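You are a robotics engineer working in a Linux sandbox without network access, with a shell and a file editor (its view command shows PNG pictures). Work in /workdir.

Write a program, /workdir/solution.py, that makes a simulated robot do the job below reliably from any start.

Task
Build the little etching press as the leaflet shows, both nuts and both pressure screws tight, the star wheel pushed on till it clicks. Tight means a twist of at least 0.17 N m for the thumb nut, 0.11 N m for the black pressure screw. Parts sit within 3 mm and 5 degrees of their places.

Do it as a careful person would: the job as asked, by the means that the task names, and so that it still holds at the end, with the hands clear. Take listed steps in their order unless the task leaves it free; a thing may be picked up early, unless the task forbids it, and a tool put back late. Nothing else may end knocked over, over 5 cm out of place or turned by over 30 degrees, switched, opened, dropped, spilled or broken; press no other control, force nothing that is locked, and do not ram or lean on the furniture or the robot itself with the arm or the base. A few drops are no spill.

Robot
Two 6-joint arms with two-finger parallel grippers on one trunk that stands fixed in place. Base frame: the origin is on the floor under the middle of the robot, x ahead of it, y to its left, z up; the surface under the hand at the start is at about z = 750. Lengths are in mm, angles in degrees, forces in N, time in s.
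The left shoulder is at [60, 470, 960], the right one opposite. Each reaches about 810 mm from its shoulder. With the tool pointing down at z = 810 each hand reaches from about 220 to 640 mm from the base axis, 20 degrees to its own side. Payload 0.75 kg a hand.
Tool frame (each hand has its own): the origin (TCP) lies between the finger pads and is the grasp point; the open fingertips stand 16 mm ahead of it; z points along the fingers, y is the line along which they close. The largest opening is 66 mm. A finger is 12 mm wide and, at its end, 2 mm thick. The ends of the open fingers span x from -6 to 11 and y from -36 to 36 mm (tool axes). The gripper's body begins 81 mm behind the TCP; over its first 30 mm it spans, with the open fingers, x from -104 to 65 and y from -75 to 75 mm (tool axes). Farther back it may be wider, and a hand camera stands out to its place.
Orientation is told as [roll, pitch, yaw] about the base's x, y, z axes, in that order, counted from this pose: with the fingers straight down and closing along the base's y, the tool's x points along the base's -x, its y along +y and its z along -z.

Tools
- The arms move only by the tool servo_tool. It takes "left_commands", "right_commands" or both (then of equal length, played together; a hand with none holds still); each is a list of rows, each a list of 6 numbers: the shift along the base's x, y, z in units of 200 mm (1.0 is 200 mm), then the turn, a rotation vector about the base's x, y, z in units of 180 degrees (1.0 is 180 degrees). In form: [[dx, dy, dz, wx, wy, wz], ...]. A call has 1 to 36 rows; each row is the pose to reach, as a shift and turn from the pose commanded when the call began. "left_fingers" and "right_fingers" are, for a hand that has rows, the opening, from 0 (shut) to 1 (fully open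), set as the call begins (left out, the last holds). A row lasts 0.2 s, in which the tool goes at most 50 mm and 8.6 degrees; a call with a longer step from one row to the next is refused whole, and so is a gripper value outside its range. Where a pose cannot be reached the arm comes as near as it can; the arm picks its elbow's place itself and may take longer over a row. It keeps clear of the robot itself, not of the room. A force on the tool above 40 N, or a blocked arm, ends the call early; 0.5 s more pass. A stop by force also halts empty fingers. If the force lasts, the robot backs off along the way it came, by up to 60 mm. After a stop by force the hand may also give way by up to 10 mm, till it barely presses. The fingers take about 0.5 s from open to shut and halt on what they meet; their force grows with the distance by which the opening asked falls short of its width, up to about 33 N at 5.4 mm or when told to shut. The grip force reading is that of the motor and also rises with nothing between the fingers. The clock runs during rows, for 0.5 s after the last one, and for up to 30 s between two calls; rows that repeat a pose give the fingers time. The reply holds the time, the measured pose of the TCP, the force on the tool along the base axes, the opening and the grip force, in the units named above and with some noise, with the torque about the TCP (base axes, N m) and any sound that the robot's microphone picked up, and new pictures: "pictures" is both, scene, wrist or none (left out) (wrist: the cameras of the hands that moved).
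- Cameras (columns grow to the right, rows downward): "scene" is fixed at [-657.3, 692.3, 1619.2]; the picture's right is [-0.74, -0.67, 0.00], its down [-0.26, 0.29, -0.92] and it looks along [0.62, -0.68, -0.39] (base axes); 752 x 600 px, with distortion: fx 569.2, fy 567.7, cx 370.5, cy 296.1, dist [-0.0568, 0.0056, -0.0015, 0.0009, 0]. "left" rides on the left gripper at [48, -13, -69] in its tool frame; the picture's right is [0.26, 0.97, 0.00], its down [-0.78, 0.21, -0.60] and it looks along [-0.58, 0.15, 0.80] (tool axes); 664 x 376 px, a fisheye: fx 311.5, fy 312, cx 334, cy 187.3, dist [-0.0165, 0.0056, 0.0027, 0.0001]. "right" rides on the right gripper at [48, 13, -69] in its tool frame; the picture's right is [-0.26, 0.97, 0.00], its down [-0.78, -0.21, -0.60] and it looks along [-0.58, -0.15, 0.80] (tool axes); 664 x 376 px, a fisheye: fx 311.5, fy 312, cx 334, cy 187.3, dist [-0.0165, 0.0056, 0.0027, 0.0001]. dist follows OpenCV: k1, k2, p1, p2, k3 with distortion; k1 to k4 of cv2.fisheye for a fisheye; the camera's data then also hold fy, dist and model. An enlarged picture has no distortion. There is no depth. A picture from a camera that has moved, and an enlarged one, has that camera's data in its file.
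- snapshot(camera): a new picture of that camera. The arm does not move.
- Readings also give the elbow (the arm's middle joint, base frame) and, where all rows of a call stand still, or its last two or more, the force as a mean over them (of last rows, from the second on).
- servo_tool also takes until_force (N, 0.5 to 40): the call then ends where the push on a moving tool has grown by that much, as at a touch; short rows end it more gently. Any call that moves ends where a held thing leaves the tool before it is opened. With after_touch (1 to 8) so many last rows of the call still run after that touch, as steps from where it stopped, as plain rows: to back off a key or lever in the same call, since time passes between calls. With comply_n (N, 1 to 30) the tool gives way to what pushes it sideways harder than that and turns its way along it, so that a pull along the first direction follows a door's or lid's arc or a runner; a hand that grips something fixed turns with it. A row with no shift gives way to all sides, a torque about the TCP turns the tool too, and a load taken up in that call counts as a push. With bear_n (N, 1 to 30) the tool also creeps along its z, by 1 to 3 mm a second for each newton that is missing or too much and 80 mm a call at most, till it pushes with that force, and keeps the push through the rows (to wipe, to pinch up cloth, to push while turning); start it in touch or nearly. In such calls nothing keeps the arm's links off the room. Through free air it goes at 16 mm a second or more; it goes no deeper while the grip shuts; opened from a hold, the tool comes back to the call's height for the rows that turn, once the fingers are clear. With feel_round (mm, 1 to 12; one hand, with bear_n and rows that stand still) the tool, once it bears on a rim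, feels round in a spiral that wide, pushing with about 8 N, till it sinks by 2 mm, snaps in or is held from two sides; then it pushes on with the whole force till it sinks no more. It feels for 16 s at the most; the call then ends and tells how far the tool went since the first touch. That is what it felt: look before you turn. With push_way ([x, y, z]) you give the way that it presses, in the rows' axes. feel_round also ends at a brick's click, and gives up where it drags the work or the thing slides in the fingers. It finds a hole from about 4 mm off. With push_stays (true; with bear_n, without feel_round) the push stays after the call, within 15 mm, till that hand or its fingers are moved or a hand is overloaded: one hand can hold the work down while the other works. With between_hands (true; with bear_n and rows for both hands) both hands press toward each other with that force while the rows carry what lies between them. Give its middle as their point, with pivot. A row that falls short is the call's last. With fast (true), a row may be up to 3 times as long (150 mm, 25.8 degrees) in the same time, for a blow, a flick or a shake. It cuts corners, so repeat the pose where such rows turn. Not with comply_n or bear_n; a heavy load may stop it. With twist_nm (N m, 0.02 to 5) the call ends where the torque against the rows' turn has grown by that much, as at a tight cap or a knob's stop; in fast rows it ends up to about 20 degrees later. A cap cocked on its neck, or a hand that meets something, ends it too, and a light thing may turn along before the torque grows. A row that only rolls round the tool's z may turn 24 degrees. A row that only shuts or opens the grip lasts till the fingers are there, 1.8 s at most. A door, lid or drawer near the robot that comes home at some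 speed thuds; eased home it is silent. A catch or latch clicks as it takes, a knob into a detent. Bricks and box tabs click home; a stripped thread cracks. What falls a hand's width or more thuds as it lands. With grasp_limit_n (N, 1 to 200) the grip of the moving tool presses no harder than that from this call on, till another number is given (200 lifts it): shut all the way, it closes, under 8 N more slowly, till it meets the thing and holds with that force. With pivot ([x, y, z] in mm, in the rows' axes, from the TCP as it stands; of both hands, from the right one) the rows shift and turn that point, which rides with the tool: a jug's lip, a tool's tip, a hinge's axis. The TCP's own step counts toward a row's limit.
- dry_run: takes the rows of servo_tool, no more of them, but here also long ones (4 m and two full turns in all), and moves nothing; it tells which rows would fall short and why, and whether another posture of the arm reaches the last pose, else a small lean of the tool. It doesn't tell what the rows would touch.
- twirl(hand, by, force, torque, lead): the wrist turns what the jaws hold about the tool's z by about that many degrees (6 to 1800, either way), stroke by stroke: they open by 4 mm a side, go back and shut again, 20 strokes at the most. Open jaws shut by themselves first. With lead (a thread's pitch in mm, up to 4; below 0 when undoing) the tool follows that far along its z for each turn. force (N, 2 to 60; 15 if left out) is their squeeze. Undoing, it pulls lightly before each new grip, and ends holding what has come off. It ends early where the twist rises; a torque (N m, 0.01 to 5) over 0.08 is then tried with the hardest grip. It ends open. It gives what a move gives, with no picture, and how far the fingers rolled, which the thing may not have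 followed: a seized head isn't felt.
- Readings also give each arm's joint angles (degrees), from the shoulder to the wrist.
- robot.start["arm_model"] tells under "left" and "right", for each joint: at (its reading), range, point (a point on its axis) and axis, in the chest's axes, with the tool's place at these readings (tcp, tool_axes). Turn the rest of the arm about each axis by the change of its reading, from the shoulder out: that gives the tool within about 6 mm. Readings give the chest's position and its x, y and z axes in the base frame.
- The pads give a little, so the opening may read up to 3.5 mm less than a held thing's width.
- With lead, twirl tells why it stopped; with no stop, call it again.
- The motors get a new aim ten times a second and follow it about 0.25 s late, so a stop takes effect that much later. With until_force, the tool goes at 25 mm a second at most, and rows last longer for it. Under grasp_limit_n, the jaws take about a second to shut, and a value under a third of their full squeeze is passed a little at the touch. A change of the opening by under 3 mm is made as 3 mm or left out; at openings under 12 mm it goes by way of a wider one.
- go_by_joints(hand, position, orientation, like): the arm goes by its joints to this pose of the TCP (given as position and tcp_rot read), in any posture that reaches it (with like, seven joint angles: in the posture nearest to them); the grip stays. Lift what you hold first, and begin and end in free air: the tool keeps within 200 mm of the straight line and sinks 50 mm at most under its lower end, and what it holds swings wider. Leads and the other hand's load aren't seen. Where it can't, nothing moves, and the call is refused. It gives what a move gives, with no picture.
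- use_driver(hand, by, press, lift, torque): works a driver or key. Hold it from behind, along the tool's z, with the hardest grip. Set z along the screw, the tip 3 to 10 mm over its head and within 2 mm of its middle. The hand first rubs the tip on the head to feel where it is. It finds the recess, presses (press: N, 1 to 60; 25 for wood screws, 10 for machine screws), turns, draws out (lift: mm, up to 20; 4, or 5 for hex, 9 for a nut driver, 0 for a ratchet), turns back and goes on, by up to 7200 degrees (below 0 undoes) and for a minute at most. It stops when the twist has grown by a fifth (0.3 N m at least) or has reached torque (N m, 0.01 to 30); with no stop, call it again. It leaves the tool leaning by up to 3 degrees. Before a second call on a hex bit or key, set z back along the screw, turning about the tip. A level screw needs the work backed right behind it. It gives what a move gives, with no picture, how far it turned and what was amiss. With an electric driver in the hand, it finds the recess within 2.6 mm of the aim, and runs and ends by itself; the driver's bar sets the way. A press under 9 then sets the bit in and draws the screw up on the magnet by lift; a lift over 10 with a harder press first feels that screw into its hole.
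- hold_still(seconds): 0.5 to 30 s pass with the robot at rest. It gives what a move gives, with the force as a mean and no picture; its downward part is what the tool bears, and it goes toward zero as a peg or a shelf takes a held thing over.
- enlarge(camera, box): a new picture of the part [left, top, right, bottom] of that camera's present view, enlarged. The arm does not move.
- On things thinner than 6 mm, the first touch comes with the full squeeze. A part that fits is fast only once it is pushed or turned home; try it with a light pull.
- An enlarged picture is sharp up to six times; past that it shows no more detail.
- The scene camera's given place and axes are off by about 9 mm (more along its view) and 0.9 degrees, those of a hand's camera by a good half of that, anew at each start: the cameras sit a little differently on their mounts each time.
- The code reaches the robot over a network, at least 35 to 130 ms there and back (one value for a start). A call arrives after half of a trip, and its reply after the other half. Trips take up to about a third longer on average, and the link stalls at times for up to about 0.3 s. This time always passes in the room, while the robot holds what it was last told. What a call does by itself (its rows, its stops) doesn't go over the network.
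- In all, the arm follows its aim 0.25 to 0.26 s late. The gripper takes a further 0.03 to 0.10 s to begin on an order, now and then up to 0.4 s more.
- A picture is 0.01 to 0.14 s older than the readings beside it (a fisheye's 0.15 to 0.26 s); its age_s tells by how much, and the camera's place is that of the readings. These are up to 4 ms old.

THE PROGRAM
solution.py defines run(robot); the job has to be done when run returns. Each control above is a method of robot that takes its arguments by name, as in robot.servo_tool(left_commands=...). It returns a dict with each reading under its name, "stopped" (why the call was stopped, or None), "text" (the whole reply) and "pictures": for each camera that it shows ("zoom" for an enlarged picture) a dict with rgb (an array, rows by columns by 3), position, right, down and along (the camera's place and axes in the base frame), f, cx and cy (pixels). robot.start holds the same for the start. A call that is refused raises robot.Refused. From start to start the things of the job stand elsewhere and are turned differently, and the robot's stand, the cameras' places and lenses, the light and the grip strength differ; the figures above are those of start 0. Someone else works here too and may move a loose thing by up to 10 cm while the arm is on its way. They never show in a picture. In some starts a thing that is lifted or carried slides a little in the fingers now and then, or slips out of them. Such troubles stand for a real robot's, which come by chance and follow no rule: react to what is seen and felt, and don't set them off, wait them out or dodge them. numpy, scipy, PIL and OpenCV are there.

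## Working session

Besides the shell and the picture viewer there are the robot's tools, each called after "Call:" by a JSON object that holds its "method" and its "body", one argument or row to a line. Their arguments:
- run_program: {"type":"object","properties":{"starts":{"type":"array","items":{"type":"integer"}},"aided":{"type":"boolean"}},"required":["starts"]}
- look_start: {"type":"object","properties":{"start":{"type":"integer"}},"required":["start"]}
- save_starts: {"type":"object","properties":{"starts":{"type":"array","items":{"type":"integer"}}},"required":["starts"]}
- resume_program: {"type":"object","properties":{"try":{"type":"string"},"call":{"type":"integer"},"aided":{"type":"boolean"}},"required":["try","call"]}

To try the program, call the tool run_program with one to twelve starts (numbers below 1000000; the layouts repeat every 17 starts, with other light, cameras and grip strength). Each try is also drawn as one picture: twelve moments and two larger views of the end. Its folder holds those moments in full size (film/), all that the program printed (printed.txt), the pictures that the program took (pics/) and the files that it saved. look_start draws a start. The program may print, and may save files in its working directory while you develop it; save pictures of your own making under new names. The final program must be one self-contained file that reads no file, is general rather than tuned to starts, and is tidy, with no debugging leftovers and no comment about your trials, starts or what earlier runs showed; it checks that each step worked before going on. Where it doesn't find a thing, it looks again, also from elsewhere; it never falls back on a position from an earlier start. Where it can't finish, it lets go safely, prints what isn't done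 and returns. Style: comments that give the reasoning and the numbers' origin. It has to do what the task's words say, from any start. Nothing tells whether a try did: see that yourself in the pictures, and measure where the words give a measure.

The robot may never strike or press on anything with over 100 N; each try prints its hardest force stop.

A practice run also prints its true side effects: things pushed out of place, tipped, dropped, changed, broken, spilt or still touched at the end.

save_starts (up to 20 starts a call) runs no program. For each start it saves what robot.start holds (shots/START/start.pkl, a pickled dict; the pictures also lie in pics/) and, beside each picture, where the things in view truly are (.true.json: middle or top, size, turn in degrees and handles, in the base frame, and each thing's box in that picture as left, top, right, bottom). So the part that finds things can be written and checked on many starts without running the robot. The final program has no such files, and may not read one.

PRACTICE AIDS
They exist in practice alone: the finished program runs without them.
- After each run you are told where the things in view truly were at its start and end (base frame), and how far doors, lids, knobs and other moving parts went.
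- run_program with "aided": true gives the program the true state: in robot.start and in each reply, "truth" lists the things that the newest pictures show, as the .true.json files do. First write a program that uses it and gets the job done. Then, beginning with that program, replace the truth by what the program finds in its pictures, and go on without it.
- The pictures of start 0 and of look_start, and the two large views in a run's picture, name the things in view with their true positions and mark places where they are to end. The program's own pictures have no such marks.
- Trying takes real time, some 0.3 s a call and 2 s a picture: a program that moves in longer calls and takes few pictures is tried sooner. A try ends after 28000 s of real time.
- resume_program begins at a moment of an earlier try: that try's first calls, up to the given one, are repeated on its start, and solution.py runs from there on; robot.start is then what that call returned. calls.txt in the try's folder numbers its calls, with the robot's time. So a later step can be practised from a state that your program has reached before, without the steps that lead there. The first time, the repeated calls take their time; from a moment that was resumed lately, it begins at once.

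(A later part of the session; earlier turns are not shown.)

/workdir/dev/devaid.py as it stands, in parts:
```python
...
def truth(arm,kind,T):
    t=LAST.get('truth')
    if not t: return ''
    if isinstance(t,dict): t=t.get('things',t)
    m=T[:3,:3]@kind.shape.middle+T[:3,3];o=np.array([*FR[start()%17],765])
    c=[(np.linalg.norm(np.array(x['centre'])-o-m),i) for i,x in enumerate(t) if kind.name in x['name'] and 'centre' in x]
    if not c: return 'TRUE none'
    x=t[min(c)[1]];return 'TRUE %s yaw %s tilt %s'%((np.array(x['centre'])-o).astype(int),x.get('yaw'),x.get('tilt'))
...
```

Call:
{"method": "run_program", "body": {
  "starts": [131,132,133,134,135,136,137,140,141,145,153,157],
  "aided": true
}}

```text
start 131: the program ran to its end; ended at 2351 s after 1349 calls; force stops 0; side effects: none; picture: runs/055_start131/film.png
truly, at the start (base frame, mm): short bearing block middle [259.0, 266.0, 766.0], turned -32.0 degrees; tall bearing block middle [383.0, -142.0, 773.0], turned -178.0 degrees; guide roller middle [380.0, 390.0, 775.0], turned -90.0 degrees; short bearing block middle [428.0, 503.0, 766.0], turned -149.0 degrees; tall bearing block middle [295.0, -17.0, 773.0], turned -90.0 degrees; guide roller middle [380.0, 455.0, 775.0], turned -90.0 degrees; lower roller middle [385.0, 300.0, 782.0], turned -90.0 degrees; long-shafted roller middle [384.0, -100.0, 782.0], turned -90.0 degrees; little press bed middle [510.0, 380.0, 773.0], turned -90.0 degrees; felt pad middle [285.0, 100.0, 772.0], turned -90.0 degrees; crosshead middle [400.0, -195.0, 773.0], turned -90.0 degrees; thumb nut middle [328.0, -267.0, 767.0], turned 27.0 degrees; thumb nut middle [266.0, -276.0, 767.0], turned -47.0 degrees; black pressure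 screw middle [273.0, -169.0, 774.0], turned 42.0 degrees; black pressure screw middle [484.0, -282.0, 774.0], turned 42.0 degrees; little star wheel middle [512.0, -145.0, 778.0], turned -90.0 degrees
truly, at the end (base frame, mm): short bearing block middle [418.0, 98.0, 782.0], turned -90.0 degrees; tall bearing block middle [418.0, 98.0, 852.0], turned 90.0 degrees; guide roller middle [457.0, 26.0, 799.0], turned 90.0 degrees; guide roller middle [457.0, 170.0, 799.0], turned -90.0 degrees; lower roller middle [457.0, 98.0, 792.0], turned -90.0 degrees; long-shafted roller middle [448.0, 98.0, 835.0], turned -90.0 degrees; little press bed middle [457.0, 98.0, 811.0], turned 91.0 degrees; felt pad middle [457.0, 99.0, 818.0], turned 90.0 degrees; crosshead middle [456.0, 98.0, 873.0], turned -90.0 degrees; thumb nut middle [496.0, 77.0, 884.0], turned -152.0 degrees; thumb nut middle [418.0, 120.0, 884.0], turned 73.0 degrees; black pressure screw middle [495.0, 98.0, 891.0], turned -81.0 degrees; black pressure screw middle [417.0, 98.0, 891.0], turned -120.0 degrees; little star wheel middle [390.0, 98.0, 835.0], turned 86.0 degrees
The press is built.

start 132: the program ran to its end; ended at 2286 s after 1333 calls; force stops 0; side effects: none; picture: runs/055_start132/film.png
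truly, at the start (base frame, mm): short bearing block middle [356.0, 99.0, 766.0], turned -47.0 degrees; tall bearing block middle [355.0, -355.0, 759.0], turned -164.0 degrees; guide roller middle [380.0, 390.0, 775.0], turned -90.0 degrees; short bearing block middle [249.0, 331.0, 766.0], turned 11.0 degrees; tall bearing block middle [325.0, -216.0, 773.0], turned -71.0 degrees; guide roller middle [380.0, 455.0, 775.0], turned -90.0 degrees; lower roller middle [385.0, 300.0, 782.0], turned -90.0 degrees; long-shafted roller middle [384.0, -100.0, 782.0], turned -90.0 degrees; little press bed middle [510.0, 380.0, 773.0], turned -90.0 degrees; felt pad middle [285.0, 100.0, 772.0], turned -90.0 degrees; crosshead middle [400.0, -195.0, 773.0], turned -90.0 degrees; thumb nut middle [270.0, -239.0, 767.0], turned 82.0 degrees; thumb nut middle [276.0, -330.0, 759.0], turned 136.0 degrees; black pressure screw middle [301.0, -143.0, 774.0], turned -69.0 degrees; black pressure screw middle [506.0, -243.0, 774.0], turned 0.0 degrees; little star wheel middle [512.0, -145.0, 778.0], turned -90.0 degrees
truly, at the end (base frame, mm): tall bearing block middle [418.0, 99.0, 852.0], turned -90.0 degrees; guide roller middle [459.0, 27.0, 799.0], turned 90.0 degrees; short bearing block middle [497.0, 99.0, 782.0], turned 90.0 degrees; tall bearing block middle [496.0, 98.0, 852.0], turned -90.0 degrees; guide roller middle [458.0, 171.0, 799.0], turned -90.0 degrees; lower roller middle [458.0, 99.0, 792.0], turned 90.0 degrees; long-shafted roller middle [447.0, 99.0, 835.0], turned -90.0 degrees; little press bed middle [456.0, 98.0, 811.0], turned -92.0 degrees; felt pad middle [457.0, 99.0, 818.0], turned 89.0 degrees; crosshead middle [458.0, 98.0, 873.0],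 turned -90.0 degrees; thumb nut middle [419.0, 120.0, 884.0], turned -61.0 degrees; thumb nut middle [497.0, 78.0, 884.0], turned -131.0 degrees; black pressure screw middle [497.0, 98.0, 891.0], turned -170.0 degrees; black pressure screw middle [419.0, 98.0, 891.0], turned -161.0 degrees; little star wheel middle [388.0, 99.0, 835.0], turned -90.0 degrees; blue t-shirt middle [442.0, 891.0, 760.0], its own corners (two of the hem, then the upper outer ends) [[242.0, 1042.0, 752.0], [265.0, 730.0, 752.0], [555.0, 679.0, 754.0], [540.0, 1064.0, 751.0]], the middle of its top edge [550.0, 891.0, 752.0], 56% lying open
The press is built.

start 133: the program ran to its end; ended at 2325 s after 1339 calls; force stops 0; side effects: none; picture: runs/055_start133/film.png
truly, at the start (base frame, mm): short bearing block middle [401.0, 184.0, 766.0], turned -138.0 degrees; tall bearing block middle [342.0, -93.0, 773.0], turned -32.0 degrees; guide roller middle [380.0, 340.0, 775.0], turned -90.0 degrees; short bearing block middle [242.0, 389.0, 766.0], turned 124.0 degrees; tall bearing block middle [505.0, -380.0, 763.0], turned -178.0 degrees; guide roller middle [380.0, 405.0, 775.0], turned -90.0 degrees; lower roller middle [385.0, 250.0, 782.0], turned -90.0 degrees; long-shafted roller middle [385.0, -150.0, 782.0], turned -90.0 degrees; little press bed middle [510.0, 330.0, 773.0], turned -90.0 degrees; felt pad middle [285.0, 50.0, 772.0], turned -90.0 degrees; crosshead middle [400.0, -245.0, 773.0], turned -90.0 degrees; thumb nut middle [321.0, -360.0, 767.0], turned 102.0 degrees; thumb nut middle [316.0, -270.0, 767.0], turned -114.0 degrees; black pressure screw middle [401.0, -494.0, 764.0], turned -89.0 degrees; black pressure screw middle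 [548.0, -322.0, 774.0], turned -115.0 degrees; little star wheel middle [580.0, -234.0, 776.0], turned -92.0 degrees
truly, at the end (base frame, mm): guide roller middle [457.0, -23.0, 799.0], turned -90.0 degrees; tall bearing block middle [419.0, 49.0, 852.0], turned 90.0 degrees; guide roller middle [458.0, 121.0, 799.0], turned -90.0 degrees; lower roller middle [457.0, 49.0, 792.0], turned 90.0 degrees; long-shafted roller middle [449.0, 49.0, 835.0], turned -90.0 degrees; little press bed middle [457.0, 47.0, 811.0], turned 90.0 degrees; felt pad middle [458.0, 49.0, 818.0], turned -89.0 degrees; crosshead middle [457.0, 48.0, 873.0], turned -90.0 degrees; thumb nut middle [496.0, 28.0, 884.0], turned -152.0 degrees; thumb nut middle [418.0, 70.0, 884.0], turned 83.0 degrees; black pressure screw middle [496.0, 48.0, 891.0], turned -79.0 degrees; black pressure screw middle [418.0, 48.0, 891.0], turned -139.0 degrees; little star wheel middle [390.0, 48.0, 835.0], turned -90.0 degrees; blue t-shirt middle [442.0, 841.0, 760.0], its own corners (two of the hem, then the upper outer ends) [[242.0, 992.0, 752.0], [265.0, 680.0, 752.0], [554.0, 629.0, 754.0], [539.0, 1014.0, 751.0]], the middle of its top edge [550.0, 842.0, 752.0], 56% lying open
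The press is built.

start 134: the program ran to its end; ended at 2343 s after 1301 calls; force stops 0; side effects: none; picture: runs/055_start134/film.png
truly, at the start (base frame, mm): short bearing block middle [389.0, 239.0, 766.0], turned 1.0 degrees; tall bearing block middle [320.0, -311.0, 773.0], turned 104.0 degrees; guide roller middle [380.0, 390.0, 775.0], turned -90.0 degrees; short bearing block middle [266.0, 384.0, 766.0], turned -52.0 degrees; tall bearing block middle [363.0, 40.0, 773.0], turned 10.0 degrees; guide roller middle [380.0, 455.0, 775.0], turned -90.0 degrees; lower roller middle [385.0, 300.0, 782.0], turned -90.0 degrees; long-shafted roller middle [384.0, -100.0, 782.0], turned -90.0 degrees; little press bed middle [510.0, 380.0, 773.0], turned -90.0 degrees; felt pad middle [285.0, 100.0, 772.0], turned -90.0 degrees; crosshead middle [400.0, -195.0, 773.0], turned -90.0 degrees; thumb nut middle [423.0, -264.0, 767.0], turned -116.0 degrees; thumb nut middle [245.0, -167.0, 767.0], turned 97.0 degrees; black pressure screw middle [314.0, -263.0, 774.0], turned -56.0 degrees; black pressure screw middle [489.0, -57.0, 774.0], turned 18.0 degrees; little star wheel middle [566.0, -259.0, 778.0], turned -107.0 degrees
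truly, at the end (base frame, mm): tall bearing block middle [418.0, 99.0, 852.0], turned 90.0 degrees; guide roller middle [459.0, 171.0, 799.0], turned -90.0 degrees; short bearing block middle [418.0, 99.0, 782.0], turned 90.0 degrees; tall bearing block middle [496.0, 98.0, 852.0], turned -90.0 degrees; guide roller middle [458.0, 27.0, 799.0], turned 90.0 degrees; lower roller middle [458.0, 99.0, 792.0], turned 90.0 degrees; long-shafted roller middle [447.0, 99.0, 835.0], turned -90.0 degrees; little press bed middle [457.0, 99.0, 811.0], turned -90.0 degrees; felt pad middle [458.0, 99.0, 818.0], turned 90.0 degrees; crosshead middle [458.0, 99.0, 873.0], turned -90.0 degrees; thumb nut middle [418.0, 120.0, 884.0], turned 22.0 degrees; thumb nut middle [496.0, 78.0, 884.0], turned 173.0 degrees; black pressure screw middle [497.0, 98.0, 891.0], turned -158.0 degrees; black pressure screw middle [419.0, 99.0, 891.0], turned -171.0 degrees; little star wheel middle [389.0, 99.0, 835.0], turned 90.0 degrees; blue t-shirt middle [442.0, 891.0, 760.0], its own corners (two of the hem, then the upper outer ends) [[242.0, 1042.0, 752.0], [265.0, 730.0, 752.0], [555.0, 679.0, 754.0], [540.0, 1064.0, 751.0]], the middle of its top edge [550.0, 891.0, 752.0], 56% lying open
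The press is built.

start 135: the program ran to its end; ended at 2781 s after 1812 calls; force stops 0; side effects: none; picture: runs/055_start135/film.png
truly, at the start (base frame, mm): short bearing block middle [346.0, 129.0, 766.0], turned 123.0 degrees; tall bearing block middle [428.0, -400.0, 773.0], turned -147.0 degrees; guide roller middle [480.0, 290.0, 775.0], turned -90.0 degrees; short bearing block middle [361.0, 351.0, 766.0], turned -114.0 degrees; tall bearing block middle [347.0, -415.0, 772.0], turned 87.0 degrees; guide roller middle [480.0, 355.0, 775.0], turned -90.0 degrees; lower roller middle [485.0, 200.0, 782.0], turned -90.0 degrees; long-shafted roller middle [485.0, -200.0, 782.0], turned -90.0 degrees; little press bed middle [610.0, 280.0, 773.0], turned -90.0 degrees; felt pad middle [385.0, 0.0, 772.0], turned -90.0 degrees; crosshead middle [500.0, -295.0, 773.0], turned -90.0 degrees; thumb nut middle [374.0, -272.0, 767.0], turned -117.0 degrees; thumb nut middle [613.0, -430.0, 759.0], turned 102.0 degrees; black pressure screw middle [345.0, -316.0, 774.0], turned 83.0 degrees; black pressure screw middle [576.0, -362.0, 774.0], turned 32.0 degrees; little star wheel middle [666.0, -335.0, 778.0], turned 89.0 degrees
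truly, at the end (base frame, mm): short bearing block middle [518.0, 1.0, 782.0], turned -90.0 degrees; tall bearing block middle [596.0, 0.0, 852.0], turned 89.0 degrees; guide roller middle [555.0, -72.0, 799.0], turned -91.0 degrees; tall bearing block middle [518.0, 0.0, 852.0], turned -91.0 degrees; guide roller middle [558.0, 72.0, 799.0], turned -90.0 degrees; lower roller middle [557.0, 0.0, 792.0], turned -91.0 degrees; long-shafted roller middle [548.0, 0.0, 835.0], turned -91.0 degrees; little press bed middle [556.0, 0.0, 811.0], turned -91.0 degrees; felt pad middle [556.0, -1.0, 818.0], turned -91.0 degrees; crosshead middle [556.0, -1.0, 873.0], turned -91.0 degrees; thumb nut middle [596.0, -22.0, 884.0], turned -78.0 degrees; thumb nut middle [518.0, 21.0, 884.0], turned -171.0 degrees; black pressure screw middle [595.0, -1.0, 891.0], turned 179.0 degrees; black pressure screw middle [517.0, -1.0, 891.0], turned 175.0 degrees; little star wheel middle [490.0, 1.0, 835.0], turned -91.0 degrees; blue t-shirt middle [542.0, 791.0, 760.0], its own corners (two of the hem, then the upper outer ends) [[342.0, 942.0, 752.0], [365.0, 630.0, 752.0], [654.0, 579.0, 754.0], [639.0, 964.0, 751.0]], the middle of its top edge [650.0, 792.0, 752.0], 56% lying open
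The press is built.

start 136: the program ran to its end; ended at 2657 s after 1585 calls; force stops 0; side effects: none; picture: runs/055_start136/film.png
truly, at the start (base frame, mm): short bearing block middle [449.0, 49.0, 766.0], turned -59.0 degrees; tall bearing block middle [352.0, 3.0, 773.0], turned 55.0 degrees; guide roller middle [480.0, 190.0, 775.0], turned -90.0 degrees; short bearing block middle [378.0, 246.0, 766.0], turned 168.0 degrees; tall bearing block middle [437.0, -532.0, 763.0], turned 170.0 degrees; guide roller middle [480.0, 255.0, 775.0], turned -90.0 degrees; lower roller middle [485.0, 100.0, 782.0], turned -90.0 degrees; long-shafted roller middle [484.0, -300.0, 782.0], turned -90.0 degrees; little press bed middle [610.0, 180.0, 773.0], turned -90.0 degrees; felt pad middle [385.0, -100.0, 772.0], turned -90.0 degrees; crosshead middle [500.0, -395.0, 773.0], turned -90.0 degrees; thumb nut middle [363.0, -420.0, 767.0], turned 47.0 degrees; thumb nut middle [365.0, -319.0, 767.0], turned 104.0 degrees; black pressure screw middle [417.0, -415.0, 774.0], turned 58.0 degrees; black pressure screw middle [594.0, -508.0, 774.0], turned 44.0 degrees; little star wheel middle [612.0, -345.0, 778.0], turned -90.0 degrees
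truly, at the end (base frame, mm): short bearing block middle [519.0, -98.0, 782.0], turned 90.0 degrees; tall bearing block middle [518.0, -98.0, 852.0], turned 90.0 degrees; guide roller middle [558.0, -170.0, 799.0], turned -90.0 degrees; guide roller middle [558.0, -26.0, 799.0], turned 89.0 degrees; lower roller middle [557.0, -98.0, 792.0], turned -90.0 degrees; long-shafted roller middle [548.0, -98.0, 835.0], turned -90.0 degrees; little press bed middle [557.0, -99.0, 811.0], turned -90.0 degrees; felt pad middle [558.0, -100.0, 818.0], turned -90.0 degrees; crosshead middle [557.0, -99.0, 873.0], turned 90.0 degrees; thumb nut middle [518.0, -77.0, 884.0], turned 94.0 degrees; thumb nut middle [596.0, -119.0, 884.0], turned -179.0 degrees; black pressure screw middle [596.0, -99.0, 891.0], turned 170.0 degrees; black pressure screw middle [518.0, -99.0, 891.0], turned -105.0 degrees; little star wheel middle [489.0, -98.0, 835.0], turned 99.0 degrees; blue t-shirt middle [542.0, 691.0, 760.0], its own corners (two of the hem, then the upper outer ends) [[342.0, 841.0, 752.0], [365.0, 530.0, 752.0], [655.0, 479.0, 754.0], [639.0, 864.0, 751.0]], the middle of its top edge [650.0, 691.0, 752.0], 56% lying open
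The press is built.

start 137: the program ran to its end; ended at 2733 s after 1677 calls; force stops 0; side effects: none; picture: runs/055_start137/film.png
truly, at the start (base frame, mm): short bearing block middle [370.0, 195.0, 766.0], turned -117.0 degrees; tall bearing block middle [418.0, -37.0, 773.0], turned -103.0 degrees; guide roller middle [480.0, 340.0, 775.0], turned -90.0 degrees; short bearing block middle [549.0, 464.0, 766.0], turned -176.0 degrees; tall bearing block middle [404.0, -283.0, 773.0], turned -76.0 degrees; guide roller middle [480.0, 405.0, 775.0], turned -90.0 degrees; lower roller middle [485.0, 250.0, 782.0], turned -90.0 degrees; long-shafted roller middle [484.0, -150.0, 782.0], turned -90.0 degrees; little press bed middle [610.0, 330.0, 773.0], turned -90.0 degrees; felt pad middle [385.0, 50.0, 772.0], turned -90.0 degrees; crosshead middle [500.0, -245.0, 773.0], turned -90.0 degrees; thumb nut middle [442.0, 46.0, 767.0], turned 15.0 degrees; thumb nut middle [353.0, -42.0, 767.0], turned -89.0 degrees; black pressure screw middle [383.0, -128.0, 774.0], turned -119.0 degrees; black pressure screw middle [670.0, -284.0, 774.0], turned 73.0 degrees; little star wheel middle [612.0, -195.0, 778.0], turned -90.0 degrees
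truly, at the end (base frame, mm): short bearing block middle [598.0, 47.0, 782.0], turned 90.0 degrees; tall bearing block middle [598.0, 48.0, 852.0], turned 90.0 degrees; guide roller middle [557.0, -25.0, 799.0], turned 90.0 degrees; short bearing block middle [520.0, 48.0, 782.0], turned -90.0 degrees; tall bearing block middle [520.0, 48.0, 852.0], turned 90.0 degrees; guide roller middle [560.0, 119.0, 799.0], turned -90.0 degrees; lower roller middle [560.0, 47.0, 792.0], turned 89.0 degrees; long-shafted roller middle [549.0, 48.0, 835.0], turned -90.0 degrees; little press bed middle [558.0, 45.0, 811.0], turned -91.0 degrees; felt pad middle [559.0, 47.0, 818.0], turned -90.0 degrees; crosshead middle [559.0, 47.0, 873.0], turned 91.0 degrees; thumb nut middle [598.0, 26.0, 884.0], turned -45.0 degrees; thumb nut middle [520.0, 69.0, 884.0], turned -70.0 degrees; black pressure screw middle [520.0, 47.0, 891.0], turned -94.0 degrees; black pressure screw middle [598.0, 48.0, 891.0], turned 167.0 degrees; little star wheel middle [491.0, 47.0, 835.0], turned 90.0 degrees
The press is built.

start 140: the program ran to its end; ended at 2378 s after 1312 calls; force stops 0; side effects: none; picture: runs/055_start140/film.png
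truly, at the start (base frame, mm): short bearing block middle [316.0, -9.0, 766.0], turned 178.0 degrees; tall bearing block middle [307.0, -431.0, 773.0], turned 56.0 degrees; guide roller middle [430.0, 140.0, 775.0], turned -90.0 degrees; short bearing block middle [418.0, 288.0, 756.0], turned 82.0 degrees; tall bearing block middle [404.0, -174.0, 773.0], turned 118.0 degrees; guide roller middle [430.0, 205.0, 775.0], turned -90.0 degrees; lower roller middle [435.0, 50.0, 782.0], turned -90.0 degrees; long-shafted roller middle [434.0, -350.0, 782.0], turned -90.0 degrees; little press bed middle [560.0, 130.0, 773.0], turned -90.0 degrees; felt pad middle [335.0, -150.0, 772.0], turned -90.0 degrees; crosshead middle [450.0, -445.0, 773.0], turned -90.0 degrees; thumb nut middle [383.0, -278.0, 767.0], turned 75.0 degrees; thumb nut middle [306.0, -507.0, 767.0], turned -109.0 degrees; black pressure screw middle [277.0, -574.0, 764.0], turned -144.0 degrees; black pressure screw middle [482.0, -561.0, 766.0], turned -158.0 degrees; little star wheel middle [562.0, -395.0, 778.0], turned -90.0 degrees
truly, at the end (base frame, mm): short bearing block middle [545.0, -150.0, 782.0], turned -90.0 degrees; tall bearing block middle [545.0, -150.0, 852.0], turned -90.0 degrees; guide roller middle [506.0, -78.0, 799.0], turned -90.0 degrees; short bearing block middle [467.0, -150.0, 782.0], turned -90.0 degrees; tall bearing block middle [467.0, -150.0, 852.0], turned -90.0 degrees; guide roller middle [507.0, -222.0, 799.0], turned -90.0 degrees; lower roller middle [506.0, -150.0, 792.0], turned -90.0 degrees; long-shafted roller middle [495.0, -150.0, 835.0], turned -89.0 degrees; little press bed middle [505.0, -150.0, 811.0], turned 91.0 degrees; felt pad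 middle [507.0, -151.0, 818.0], turned 91.0 degrees; crosshead middle [507.0, -150.0, 873.0], turned -90.0 degrees; thumb nut middle [467.0, -129.0, 884.0], turned 57.0 degrees; thumb nut middle [545.0, -171.0, 884.0], turned -68.0 degrees; black pressure screw middle [468.0, -150.0, 891.0], turned -97.0 degrees; black pressure screw middle [546.0, -149.0, 891.0], turned -167.0 degrees; little star wheel middle [437.0, -151.0, 835.0], turned -90.0 degrees
The press is built.

start 141: the program ran to its end; ended at 2867 s after 1813 calls; force stops 0; side effects: none; picture: runs/055_start141/film.png
truly, at the start (base frame, mm): short bearing block middle [343.0, 143.0, 766.0], turned -9.0 degrees; tall bearing block middle [365.0, -444.0, 759.0], turned 39.0 degrees; guide roller middle [480.0, 290.0, 775.0], turned -90.0 degrees; short bearing block middle [371.0, 341.0, 766.0], turned -78.0 degrees; tall bearing block middle [469.0, -155.0, 773.0], turned 23.0 degrees; guide roller middle [480.0, 355.0, 775.0], turned -90.0 degrees; lower roller middle [485.0, 200.0, 782.0], turned -90.0 degrees; long-shafted roller middle [484.0, -200.0, 782.0], turned -90.0 degrees; little press bed middle [610.0, 280.0, 773.0], turned -90.0 degrees; felt pad middle [385.0, 0.0, 772.0], turned -90.0 degrees; crosshead middle [500.0, -295.0, 773.0], turned -90.0 degrees; thumb nut middle [458.0, -397.0, 767.0], turned 167.0 degrees; thumb nut middle [441.0, -110.0, 767.0], turned 156.0 degrees; black pressure screw middle [625.0, -423.0, 774.0], turned -124.0 degrees; black pressure screw middle [575.0, -150.0, 774.0], turned -91.0 degrees; little star wheel middle [632.0, -332.0, 778.0], turned -178.0 degrees
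truly, at the end (base frame, mm): short bearing block middle [597.0, -3.0, 782.0], turned 89.0 degrees; tall bearing block middle [598.0, -2.0, 852.0], turned 89.0 degrees; guide roller middle [560.0, 70.0, 799.0], turned -91.0 degrees; tall bearing block middle [520.0, -1.0, 852.0], turned 89.0 degrees; lower roller middle [557.0, -2.0, 792.0], turned -91.0 degrees; long-shafted roller middle [550.0, -2.0, 835.0], turned -90.0 degrees; little press bed middle [558.0, -4.0, 811.0], turned -90.0 degrees; felt pad middle [559.0, -3.0, 818.0], turned -90.0 degrees; crosshead middle [558.0, -3.0, 873.0], turned -91.0 degrees; thumb nut middle [597.0, -24.0, 884.0], turned 163.0 degrees; thumb nut middle [520.0, 19.0, 884.0], turned 37.0 degrees; black pressure screw middle [597.0, -3.0, 891.0], turned 112.0 degrees; black pressure screw middle [519.0, -2.0, 891.0], turned 164.0 degrees; little star wheel middle [491.0, -1.0, 835.0], turned 90.0 degrees; blue t-shirt middle [542.0, 791.0, 760.0], its own corners (two of the hem, then the upper outer ends) [[342.0, 941.0, 752.0], [365.0, 630.0, 752.0], [655.0, 579.0, 754.0], [639.0, 964.0, 751.0]], the middle of its top edge [650.0, 791.0, 752.0], 56% lying open
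The press is built.

start 145: the program ran to its end; ended at 2375 s after 1339 calls; force stops 0; side effects: none; picture: runs/055_start145/film.png
truly, at the start (base frame, mm): short bearing block middle [414.0, 277.0, 766.0], turned 147.0 degrees; tall bearing block middle [327.0, 32.0, 773.0], turned -133.0 degrees; guide roller middle [430.0, 440.0, 775.0], turned -90.0 degrees; short bearing block middle [468.0, 542.0, 766.0], turned -141.0 degrees; tall bearing block middle [287.0, 232.0, 772.0], turned -179.0 degrees; guide roller middle [430.0, 505.0, 775.0], turned -90.0 degrees; lower roller middle [435.0, 350.0, 782.0], turned -90.0 degrees; long-shafted roller middle [434.0, -50.0, 782.0], turned -90.0 degrees; little press bed middle [560.0, 430.0, 773.0], turned -90.0 degrees; felt pad middle [335.0, 150.0, 772.0], turned -90.0 degrees; crosshead middle [450.0, -145.0, 773.0], turned -90.0 degrees; thumb nut middle [385.0, 48.0, 767.0], turned -178.0 degrees; thumb nut middle [329.0, -282.0, 762.0], turned 178.0 degrees; black pressure screw middle [315.0, -155.0, 774.0], turned -71.0 degrees; black pressure screw middle [710.0, -212.0, 760.0], turned -72.0 degrees; little star wheel middle [562.0, -95.0, 778.0], turned -90.0 degrees
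truly, at the end (base frame, mm): tall bearing block middle [470.0, 148.0, 852.0], turned 90.0 degrees; guide roller middle [509.0, 220.0, 799.0], turned -90.0 degrees; tall bearing block middle [548.0, 148.0, 852.0], turned -90.0 degrees; guide roller middle [509.0, 76.0, 799.0], turned 90.0 degrees; lower roller middle [510.0, 148.0, 792.0], turned -90.0 degrees; long-shafted roller middle [500.0, 148.0, 835.0], turned -90.0 degrees; little press bed middle [509.0, 147.0, 811.0], turned 90.0 degrees; felt pad middle [510.0, 149.0, 818.0], turned 90.0 degrees; crosshead middle [508.0, 148.0, 873.0], turned 90.0 degrees; thumb nut middle [547.0, 127.0, 884.0], turned -176.0 degrees; thumb nut middle [469.0, 169.0, 884.0], turned -45.0 degrees; black pressure screw middle [547.0, 148.0, 891.0], turned -171.0 degrees; black pressure screw middle [469.0, 148.0, 891.0], turned -121.0 degrees; little star wheel middle [441.0, 148.0, 835.0], turned 90.0 degrees
The press is built.

start 153: the program ran to its end; ended at 2698 s after 1610 calls; force stops 0; side effects: none; picture: runs/055_start153/film.png
truly, at the start (base frame, mm): short bearing block middle [449.0, 49.0, 766.0], turned -59.0 degrees; tall bearing block middle [352.0, 3.0, 773.0], turned 55.0 degrees; guide roller middle [480.0, 190.0, 775.0], turned -90.0 degrees; short bearing block middle [378.0, 246.0, 766.0], turned 168.0 degrees; tall bearing block middle [437.0, -532.0, 763.0], turned 170.0 degrees; guide roller middle [480.0, 255.0, 775.0], turned -90.0 degrees; lower roller middle [485.0, 100.0, 782.0], turned -90.0 degrees; long-shafted roller middle [485.0, -300.0, 782.0], turned -90.0 degrees; little press bed middle [610.0, 180.0, 773.0], turned -90.0 degrees; felt pad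 middle [385.0, -100.0, 772.0], turned -90.0 degrees; crosshead middle [500.0, -395.0, 773.0], turned -90.0 degrees; thumb nut middle [363.0, -420.0, 767.0], turned 47.0 degrees; thumb nut middle [365.0, -319.0, 767.0], turned 104.0 degrees; black pressure screw middle [417.0, -415.0, 774.0], turned 58.0 degrees; black pressure screw middle [594.0, -508.0, 774.0], turned 44.0 degrees; little star wheel middle [612.0, -345.0, 778.0], turned -90.0 degrees
truly, at the end (base frame, mm): short bearing block middle [518.0, -99.0, 782.0], turned 91.0 degrees; tall bearing block middle [519.0, -99.0, 852.0], turned -90.0 degrees; guide roller middle [558.0, -171.0, 799.0], turned -90.0 degrees; tall bearing block middle [597.0, -99.0, 852.0], turned 90.0 degrees; guide roller middle [558.0, -27.0, 799.0], turned 90.0 degrees; lower roller middle [557.0, -99.0, 792.0], turned -90.0 degrees; long-shafted roller middle [548.0, -99.0, 835.0], turned -89.0 degrees; little press bed middle [558.0, -99.0, 811.0], turned -90.0 degrees; felt pad middle [558.0, -99.0, 818.0], turned -90.0 degrees; crosshead middle [556.0, -100.0, 873.0], turned 90.0 degrees; thumb nut middle [596.0, -120.0, 884.0], turned -84.0 degrees; thumb nut middle [518.0, -78.0, 884.0], turned -56.0 degrees; black pressure screw middle [595.0, -100.0, 891.0], turned 171.0 degrees; black pressure screw middle [517.0, -100.0, 891.0], turned -167.0 degrees; little star wheel middle [490.0, -100.0, 835.0], turned 90.0 degrees; blue t-shirt middle [542.0, 691.0, 760.0], its own corners (two of the hem, then the upper outer ends) [[342.0, 842.0, 752.0], [365.0, 530.0, 752.0], [654.0, 479.0, 754.0], [639.0, 864.0, 751.0]], the middle of its top edge [650.0, 692.0, 752.0], 56% lying open
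The press is built.

start 157: the program ran to its end; ended at 2321 s after 1308 calls; force stops 0; side effects: none; picture: runs/055_start157/film.png
truly, at the start (base frame, mm): short bearing block middle [316.0, -9.0, 766.0], turned 178.0 degrees; tall bearing block middle [307.0, -431.0, 773.0], turned 57.0 degrees; guide roller middle [430.0, 140.0, 775.0], turned -90.0 degrees; short bearing block middle [418.0, 288.0, 756.0], turned 82.0 degrees; tall bearing block middle [404.0, -174.0, 773.0], turned 118.0 degrees; guide roller middle [430.0, 205.0, 775.0], turned -90.0 degrees; lower roller middle [435.0, 50.0, 782.0], turned -90.0 degrees; long-shafted roller middle [435.0, -350.0, 782.0], turned -90.0 degrees; little press bed middle [560.0, 130.0, 773.0], turned -90.0 degrees; felt pad middle [335.0, -150.0, 772.0], turned -90.0 degrees; crosshead middle [450.0, -445.0, 773.0], turned -90.0 degrees; thumb nut middle [383.0, -278.0, 767.0], turned 75.0 degrees; thumb nut middle [306.0, -507.0, 767.0], turned -109.0 degrees; black pressure screw middle [277.0, -574.0, 764.0], turned -144.0 degrees; black pressure screw middle [482.0, -561.0, 766.0], turned -158.0 degrees; little star wheel middle [562.0, -395.0, 778.0], turned -90.0 degrees
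truly, at the end (base frame, mm): tall bearing block middle [545.0, -150.0, 852.0], turned -90.0 degrees; guide roller middle [504.0, -78.0, 799.0], turned 90.0 degrees; short bearing block middle [467.0, -150.0, 782.0], turned 90.0 degrees; tall bearing block middle [467.0, -150.0, 852.0], turned -90.0 degrees; guide roller middle [505.0, -222.0, 799.0], turned -90.0 degrees; lower roller middle [507.0, -150.0, 792.0], turned -90.0 degrees; long-shafted roller middle [497.0, -150.0, 835.0], turned -90.0 degrees; little press bed middle [507.0, -150.0, 811.0], turned -91.0 degrees; felt pad middle [504.0, -152.0, 818.0], turned -87.0 degrees; crosshead middle [505.0, -151.0, 873.0], turned -90.0 degrees; thumb nut middle [466.0, -129.0, 884.0], turned 56.0 degrees; thumb nut middle [544.0, -171.0, 884.0], turned -19.0 degrees; black pressure screw middle [544.0, -151.0, 891.0], turned 32.0 degrees; black pressure screw middle [466.0, -151.0, 891.0], turned -165.0 degrees; little star wheel middle [438.0, -150.0, 835.0], turned -90.0 degrees; blue t-shirt middle [492.0, 641.0, 760.0], its own corners (two of the hem, then the upper outer ends) [[292.0, 792.0, 752.0], [315.0, 480.0, 752.0], [604.0, 429.0, 754.0], [589.0, 814.0, 751.0]], the middle of its top edge [600.0, 642.0, 752.0], 56% lying open
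The press is built.
```

```bash
cd /workdir/runs; for d in 055_start*; do echo "== $d"; grep -E "TROUBLE|no way|dry run|rocked|holding" $d/notes.txt | cut -c1-110; grep -E "centred" $d/notes.txt | cut -d'|' -f2 | tr -d '\n' | sed 's/centred//g'; echo; done
```

```text
== 055_start131
195| dry run refuses [-52.91  52.31  76.45 -58.32  40.47  98.13] [-66.98  34.32 113.17 113.36  33.29   0.03] 2
195| TROUBLE there is no way to bring the star wheel
196| holding 2.33 -8.42 36.49
196|     rocked [20.   -0.04  0.  ] 2 -1.18  19.6 [-21.6   5.8  -0.6]
197|     rocked [24.   -0.04  0.  ] 2 -3.15 snap 19.6 [-23.    4.4  -1.2]
    ['bed'] 1 0.9 1.37    ['felt'] 0 1.29 1.25    ['bed', 'felt'] 0 1.12 1.48    ['bed', 'felt'] 0 1.37 1.4    ['bed', 'felt'] 0 0.65 1.53
== 055_start132
192| holding -10.17 -9.51 31.75
192|     rocked [20.   -0.24  0.  ] 2 -2.25  19.6 [-19.2   1.   -4.4]
192|     rocked [24.   -0.29  0.  ] 2 -4.64 snap 19.6 [-23.    0.9  -5.1]
    ['bed'] 1 0.79 0.72    ['felt'] 0 0.44 0.77    ['bed', 'felt'] 0 1.17 0.42    ['bed', 'felt'] 0 1.42 0.91    ['bed', 'felt'] 1 1.51 1.8
== 055_start133
178| holding -4.36 -7.14 23.84
178|     rocked [20.    0.03  0.  ] 2 -2.82  19.6 [-17.    1.   -6.3]
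178|     rocked [24.01 -4.96  0.  ] 2 -4.13  19.6 [-20.5   1.9  -6.4]
179|     rocked [24.01 -4.96  0.  ] 4 -6.06 snap 19.8 [-20.7   1.8  -5.8]
    ['bed'] 1 0.58 0.21    ['felt'] 1 1.28 0.57    ['bed', 'felt'] 0 0.75 0.85    ['bed', 'felt'] 0 1.16 0.95    ['bed', 'felt'] 2 1.47 0.75
== 055_start134
83| TROUBLE the guide roller lies otherwise than was planned for
173| holding -4.3 -9.58 35.52
173|     rocked [20.   -0.08  0.  ] 2 0.67  19.5 [-15.2  -0.4  -7.2]
174|     rocked [24.  -0.1  0. ] 2 -1.23 snap 19.5 [-19.4  -2.3  -7.5]
    ['bed'] 1 1.04 0.24    ['felt'] 1 1.19 0.17    ['bed', 'felt'] 1 0.93 0.03    ['bed', 'felt'] 0 1.38 0.03    ['bed', 'felt'] 1 0.77 0.1
== 055_start135
167| TROUBLE the thumb nut lies otherwise than was planned for
208| holding 4.61 8.73 34.48
208|     rocked [20.06  4.76 -0.  ] 2 -3.95 snap 19.5 [-9.2  5.8 -4.6]
    ['bed'] 2 0.26 0.62    ['felt'] 2 0.53 0.49    ['bed', 'felt'] 0 1.47 0.59    ['bed', 'felt'] 0 1.2 0.68    ['bed', 'felt'] 0 0.86 0.44
== 055_start136
109| TROUBLE the lower roller is not where it was
185| TROUBLE the pressure screw does not go in
199| holding 8.69 10.37 54.56
199|     rocked [20.   -0.07  0.  ] 2 -5.14 snap 19.5 [-17.9  -3.7   0.3]
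    ['bed'] 1 0.73 0.44    ['felt'] 1 0.31 0.24    ['bed', 'felt'] 0 1.09 0.87    ['bed', 'felt'] 0 1.62 1.21    ['bed', 'felt'] 1 0.87 0.46
== 055_start137
176| TROUBLE the pressure screw is not where it was
197| holding 8.9 -11.67 42.7
197|     rocked [20.   -1.09  0.  ] 2 -2.02  19.5 [-19.4   5.6  -0.3]
197|     rocked [23.99 -3.11  0.  ] 2 -3.99 snap 19.5 [-22.4   5.3  -0.7]
211| TROUBLE the felt cannot be made out
    ['bed'] 1 0.93 0.2    ['felt'] 0 0.73 0.89    ['bed', 'felt'] 0 0.84 0.54    ['bed', 'felt'] 0 0.69 0.54    ['bed', 'felt'] 2 1.5 1.06
== 055_start140
179|     rocked [12.   -0.01  0.  ] 3.5 -0.78  19.7 [-9.1 -2.7  1.1]
179|     rocked [14.4  -0.02  0.  ] 3.5 -2.33  19.4 [-12.6  -3.3   1.2]
180|     rocked [14.4  -0.02  0.  ] 5.5 -4.9 snap 19.7 [-9.4 -1.9  0.2]
    ['bed'] 1 0.95 0.0    ['felt'] 2 0.8 0.28    ['bed', 'felt'] 0 1.32 0.3    ['bed', 'felt'] 0 1.27 0.28    ['bed', 'felt'] 1 1.19 1.19
== 055_start141
201| holding 4.61 8.73 34.48
201|     rocked [20.04  2.68 -0.  ] 2 -3.5  19.7 [-10.9   9.6  -6.3]
201|     rocked [24.19 11.62 -0.  ] 2 -4.67  19.7 [-15.    3.2  -5. ]
201|     rocked [24.17 10.62 -0.  ] 4 -4.69 snap 20.1 [-16.    2.5  -5.4]
    ['bed'] 2 0.7 0.12    ['felt'] 1 0.46 0.06    ['bed', 'felt'] 0 1.03 0.39    ['bed', 'felt'] 0 1.24 0.9    ['bed', 'felt'] 1 1.12 0.97
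== 055_start145
174| holding -10.86 -6.8 57.49
174|     rocked [20.   -0.08  0.  ] 2 -2.44  19.5 [-16.8   3.2  -0.7]
175|     rocked [24.   -0.09  0.  ] 2 -3.93 snap 19.8 [-19.6   2.2  -0.5]
    ['bed'] 1 0.49 0.06    ['felt'] 1 1.24 0.98    ['bed', 'felt'] 0 1.12 1.07    ['bed', 'felt'] 0 1.31 0.42    ['bed', 'felt'] 2 1.6 0.58
== 055_start153
145| TROUBLE the tall bearing block lies otherwise than was planned for
201| holding 8.69 10.37 54.56
201|     rocked [20.   -0.01  0.  ] 2 -3.12  19.6 [-12.    8.   -5.8]
201|     rocked [24.    0.99 -0.  ] 2 -4.01  19.6 [-15.6   7.   -5.2]
202|     rocked [24.    0.99 -0.  ] 4 -8.16 snap 19.8 [-12.7   9.   -7.1]
    ['bed'] 1 0.6 0.02    ['felt'] 1 0.5 0.29    ['bed', 'felt'] 2 1.11 0.32    ['bed', 'felt'] 0 0.88 0.58    ['bed', 'felt'] 0 1.04 0.25
== 055_start157
137| TROUBLE the thumb nut is not where it was
182|     rocked [12.   -0.02  0.  ] 3.5 -2.56  19.4 [-10.2   3.1  -5.1]
183|     rocked [14.4  -0.02  0.  ] 3.5 -2.69  19.8 [-14.2   1.1  -5.5]
183|     rocked [14.4  -0.02  0.  ] 5.5 -4.96  19.8 [-11.2   2.8  -4.9]
184|     rocked [16.8  -0.03  0.  ] 3.5 -3.48  19.8 [-13.9   1.2  -4.3]
186|     rocked [14.4  -0.02  0.  ] 3.5 -3.13  19.4 [-12.1   1.1  -5.3]
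186|     rocked [14.4  -0.02  0.  ] 5.5 -4.35  19.8 [-10.9   2.7  -5.6]
186|     rocked [16.8  -0.03  0.  ] 3.5 -4.9  19.8 [-14.8   1.9  -4.7]
188|     rocked [14.4  -0.02  0.  ] 5.5 -3.39  19.8 [-12.9  -0.5  -3.9]
189|     rocked [16.8  -0.03  0.  ] 3.5 -5.99 snap 19.8 [-14.2   1.6  -5. ]
    ['bed'] 1 0.73 0.62    ['felt'] 0 1.04 0.9    ['bed', 'felt'] 1 1.34 0.71    ['bed', 'felt'] 1 2.66 2.51    ['bed', 'felt'] 0 2.52 2.89
```

```bash
cd /workdir/runs; for k in 137 157; do echo == $k; awk '/SAVED star wheel/{f=1} f' 055_start$k/notes.txt | grep -E "locate|track|gauge|sight|centred" | sed -E 's/moved \[[^]]*\]//; s/\[[0-9., ]*, ([0-9.]+)\]/\1/; s/TRUE none//; s/ +/ /g' | cut -c1-130 | tail -32; done
```

```text
== 137
212| locate bed 0.79 0.78 370 at [ 4.53 -4.46 46.34] TRUE [ 4 -4 46] yaw -91.0 tilt 0
212| sight bed 0.03 -1.92 -0.57 370
212| gauge bed 0.03 -1.92 -0.57
212| track 0.71 1545 [ 4.48 -2.54 0.38 0.14 0.05 -0.29] 
213| locate felt 0.6 0.25 227 at [ 5.05 -3.45 53.08] TRUE [ 5 -3 53] yaw -90.0 tilt 0
214| track 0.78 751 [ 4.44 -2.6 -0.59 -0.09 -0.11 0.17] 
215| locate felt 0.45 0.28 243 at [ 5.47 -2.46 52.9 ] TRUE [ 5 -3 53] yaw -90.0 tilt 0
216| track 0.74 785 [ 4.31 -2.38 -0.03 0.01 -0.09 -0.35] 
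217| locate felt 0.62 0.48 302 at [ 5.25 -3.45 53.18] TRUE [ 5 -3 53] yaw -90.0 tilt 0
217| track 0.68 1319 [ 4.11 -2.73 -0.08 0.02 -0.01 -0.19] TRUE [ 4 -3 60] yaw -90.0 tilt 0
218| locate felt 0.83 0.77 170 at [ 5.39 -3.33 53.07] TRUE [ 5 -3 53] yaw -90.0 tilt 0
219| track 0.77 1140 [ 4.26 -2.52 0.02 0.08 -0.02 -0.2 ] 
220| locate felt 0.67 0.02 173 at [ 5.93 -2.07 52.9 ] TRUE [ 5 -3 53] yaw -90.0 tilt 0
220| sight felt 1.66 0.45 0.57 173
220| track 0.77 1161 [ 4.16 -2.44 -0.12 0. 0.02 -0.21] 
221| locate felt 0.72 0.65 331 at [ 4.75 -2.53 53.04] TRUE [ 5 -3 53] yaw -90.0 tilt 0
221| sight felt 0.59 -0.09 0.22 331
221| gauge felt 0.59 -0.09 0.22
222| locate bed 0.86 0.83 271 at [ 4.38 -3.57 46.29] TRUE [ 4 -4 46] yaw -91.0 tilt 0
223| locate bed 0.83 0.79 235 at [ 4.67 -3.35 46.11] TRUE [ 4 -4 46] yaw -91.0 tilt 0
223| track 0.74 325 [ 4.1 -2.49 0.1 -0.02 -0.01 -0.31] 
224| locate bed 0.86 0.82 274 at [ 3.44 -3.84 46.37] TRUE [ 3 -5 46] yaw -91.0 tilt 0
224| sight bed -0.65 -1.35 -1.06 274
224| gauge bed -0.65 -1.35 -1.06
224| track 0.76 347 [ 4.1 -2.55 0.14 -0.01 -0.01 -0.32] 
224| locate felt 0.76 0.11 189 at [ 3.9 -2.61 52.94] TRUE [ 4 -3 53] yaw -90.0 tilt 0
224| sight felt -0.2 -0.07 0.02 189
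225| track 0.75 1280 [ 4.09 -2.63 0.08 -0.01 -0.08 -0.31] 
226| locate felt 0.66 0.51 382 at [ 3.56 -3.19 53.04] TRUE [ 4 -3 53] yaw -90.0 tilt 0
226| sight felt -0.52 -0.56 -0.42 382
226| gauge felt -0.52 -0.56 -0.42
226| centred ['bed', 'felt'] 2 1.5 1.06
== 157
190| track 0.7 774 [ 0.7 -0.53 -0.16 0.08 -0.19 0.02] 
190| locate bed 0.9 0.9 257 at [ 2.87 0.75 46.44] TRUE [ 2 0 46] yaw -91.0 tilt 0
190| sight bed 2.16 1.28 -1.42 257
190| gauge bed 2.16 1.28 -1.42
190| track 0.71 788 [ 0.64 -0.56 -0.16 0.09 -0.2 0.06] 
191| locate felt 0.66 0.49 94 at [-2.74 -2.79 52.89] TRUE [-1 -2 53] yaw -87.0 tilt 0
192| track 0.71 752 [ 0.48 -0.54 0.13 0.02 -0.12 0.06] 
193| locate felt 0.71 0.66 377 at [-1.28 -1.25 52.89] TRUE [-1 -2 53] yaw -87.0 tilt 0
193| sight felt -1.76 -0.71 2.89 377
193| gauge felt -1.76 -0.71 2.89
193| centred ['bed', 'felt'] 0 2.52 2.89
```

```bash
cd /workdir/runs; grep -h -E "hold |no way|dry run" 055_start140/notes.txt 055_start157/notes.txt | cut -c1-150; grep -h "dry run" 055_start131/notes.txt | cut -c90-500; awk '/SAVED bed/{f=1} f' 055_start157/notes.txt | grep -E "locate (bed|felt)|gauge|centred|SAVED|shut [0-9.]+ 5[48]" | sed -E 's/moved \[[^]]*\]//; s/\[[0-9., ]*, ([0-9.]+)\]/\1/; s/TRUE none//; s/ +/ /g' | cut -c1-110 | head -52
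```

```text
179| hold 0 inf 1.06
182| hold 0 inf 1.06
186| hold 0 inf 1.06
188| hold 0 inf 1.06
3.36  33.29   0.03] 28 left hand would fall short: row 27, 28 (row 27: the arm would meet the robot's body; short by 4.0 mm and 0.0 degrees; no clear posture reaches the last pose from here; it does with the tool turned by [10.0, 5.0, 10.0] degrees about the base axes)
99| SAVED bed 7 460 t 602.0 672.3 MB 235
99| locate felt 0.83 0.77 300 at [-169.97 0.32 7.2 ] TRUE [-170 0 7] yaw -90.0 tilt 0
99| locate felt 0.91 0.88 253 at [-169.98 0.58 7.55] TRUE [-170 0 7] yaw -90.0 tilt 0
99| shut 53.3 54.0 11.9 [ 0.4 0. 0.94 -0.03 0.06 0.16]
100| locate felt 0.89 0.77 250 at [-0.68 -1.66 53.51] TRUE [-1 -2 53] yaw -89.0 tilt 0
101| locate bed 0.87 0.84 316 at [ 0.16 -1.22 46.37] TRUE [ 0 -1 46] yaw -91.0 tilt 0
101| gauge bed 0.19 -1.5 -0.39
102| locate felt 0.89 0.8 253 at [-0.76 -1.7 53.1 ] TRUE [-1 -2 53] yaw -89.0 tilt 0
102| gauge felt -0.72 -2.01 0.51
102| centred ['felt'] 0 1.04 0.9
102| locate bed 0.88 0.83 333 at [ 0.14 -1.24 46.5 ] TRUE [ 0 -1 46] yaw -91.0 tilt 0
102| gauge bed 0.22 -1.57 -0.4
103| locate felt 0.88 0.76 256 at [-0.72 -1.75 53.06] TRUE [-1 -2 53] yaw -89.0 tilt 0
103| gauge felt -0.61 -2.0 0.48
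104| locate bed 0.88 0.71 721 at [ 0.57 -0.91 46.21] TRUE [ 0 -1 46] yaw -91.0 tilt 0
105| locate bed 0.78 0.68 684 at [ 0.77 -1.1 46.26] TRUE [ 0 -1 46] yaw -91.0 tilt 0
105| shut 57.6 58.0 33.1 [-0.37 -0.24 0.82 -0.12 -0.23 -0.06]
106| locate bed 0.8 0.51 701 at [-0.03 0.82 46.28] TRUE [ 0 1 46] yaw -91.0 tilt 0
106| gauge bed -0.14 0.96 -0.55
108| locate felt 0.74 0.53 501 at [-1.17 -0.1 53.02] TRUE [-1 -1 53] yaw -89.0 tilt 0
108| gauge felt -1.34 0.07 0.71
108| centred ['bed', 'felt'] 1 1.34 0.71
108| SAVED felt 8 517 t 602.0 747.8 MB 235
110| SAVED long-shafted roller 9 547 t 602.0 792.0 MB 235
114| SAVED far tall block 10 575 t 602.0 834.0 MB 235
118| SAVED near tall block 11 602 t 602.0 879.9 MB 235
118| shut 57.2 58.0 32.8 [ 0.44 0.1 0.61 -0.13 0.2 -0.35]
120| SAVED crosshead 12 627 t 602.0 914.5 MB 235
129| SAVED far thumb nut 13 750 t 602.0 1184.7 MB 235
148| SAVED near thumb nut 14 889 t 602.0 1481.9 MB 235
149| locate bed 0.9 0.89 216 at [ 1.83 0.54 46.69] TRUE [ 1 0 46] yaw -91.0 tilt 0
149| gauge bed 2.16 1.38 -0.39
151| locate felt 0.59 0.41 134 at [-3.36 -1.1 52.5 ] TRUE [-3 -1 53] yaw -87.0 tilt 0
153| locate felt 0.76 0.74 273 at [-2.71 -0.2 52.92] TRUE [-3 -1 53] yaw -87.0 tilt 0
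153| gauge felt -2.15 0.09 2.93
155| locate bed 0.79 0.7 375 at [ 1.87 0.59 46.23] TRUE [ 1 0 46] yaw -91.0 tilt 0
156| locate bed 0.72 0.51 399 at [ 1.05 0.35 46.13] TRUE [ 1 0 46] yaw -91.0 tilt 0
156| shut 57.6 58.0 32.7 [-0.82 -0.03 0.1 -0.29 -0.02 0.18]
157| locate bed 0.75 0.61 394 at [ 1.1 -1.44 46.26] TRUE [ 1 1 46] yaw -91.0 tilt 0
157| gauge bed 1.49 -0.95 -1.18
159| locate felt 0.69 0.61 339 at [-3.14 0.08 53.12] TRUE [-3 0 53] yaw -87.0 tilt 0
159| gauge felt -2.62 0.51 2.51
159| centred ['bed', 'felt'] 1 2.66 2.51
159| SAVED look at bed and felt 15 913 t 602.0 1510.7 MB 235
172| SAVED far pressure screw 16 1083 t 602.0 1842.5 MB 235
180| SAVED near pressure screw 17 1195 t 602.0 2105.6 MB 235
189| SAVED star wheel 18 1298 t 2280.6 2306.3 MB 260
190| locate bed 0.9 0.9 257 at [ 2.87 0.75 46.44] TRUE [ 2 0 46] yaw -91.0 tilt 0
190| gauge bed 2.16 1.28 -1.42
191| locate felt 0.66 0.49 94 at [-2.74 -2.79 52.89] TRUE [-1 -2 53] yaw -87.0 tilt 0
193| locate felt 0.71 0.66 377 at [-1.28 -1.25 52.89] TRUE [-1 -2 53] yaw -87.0 tilt 0
193| gauge felt -1.76 -0.71 2.89
```

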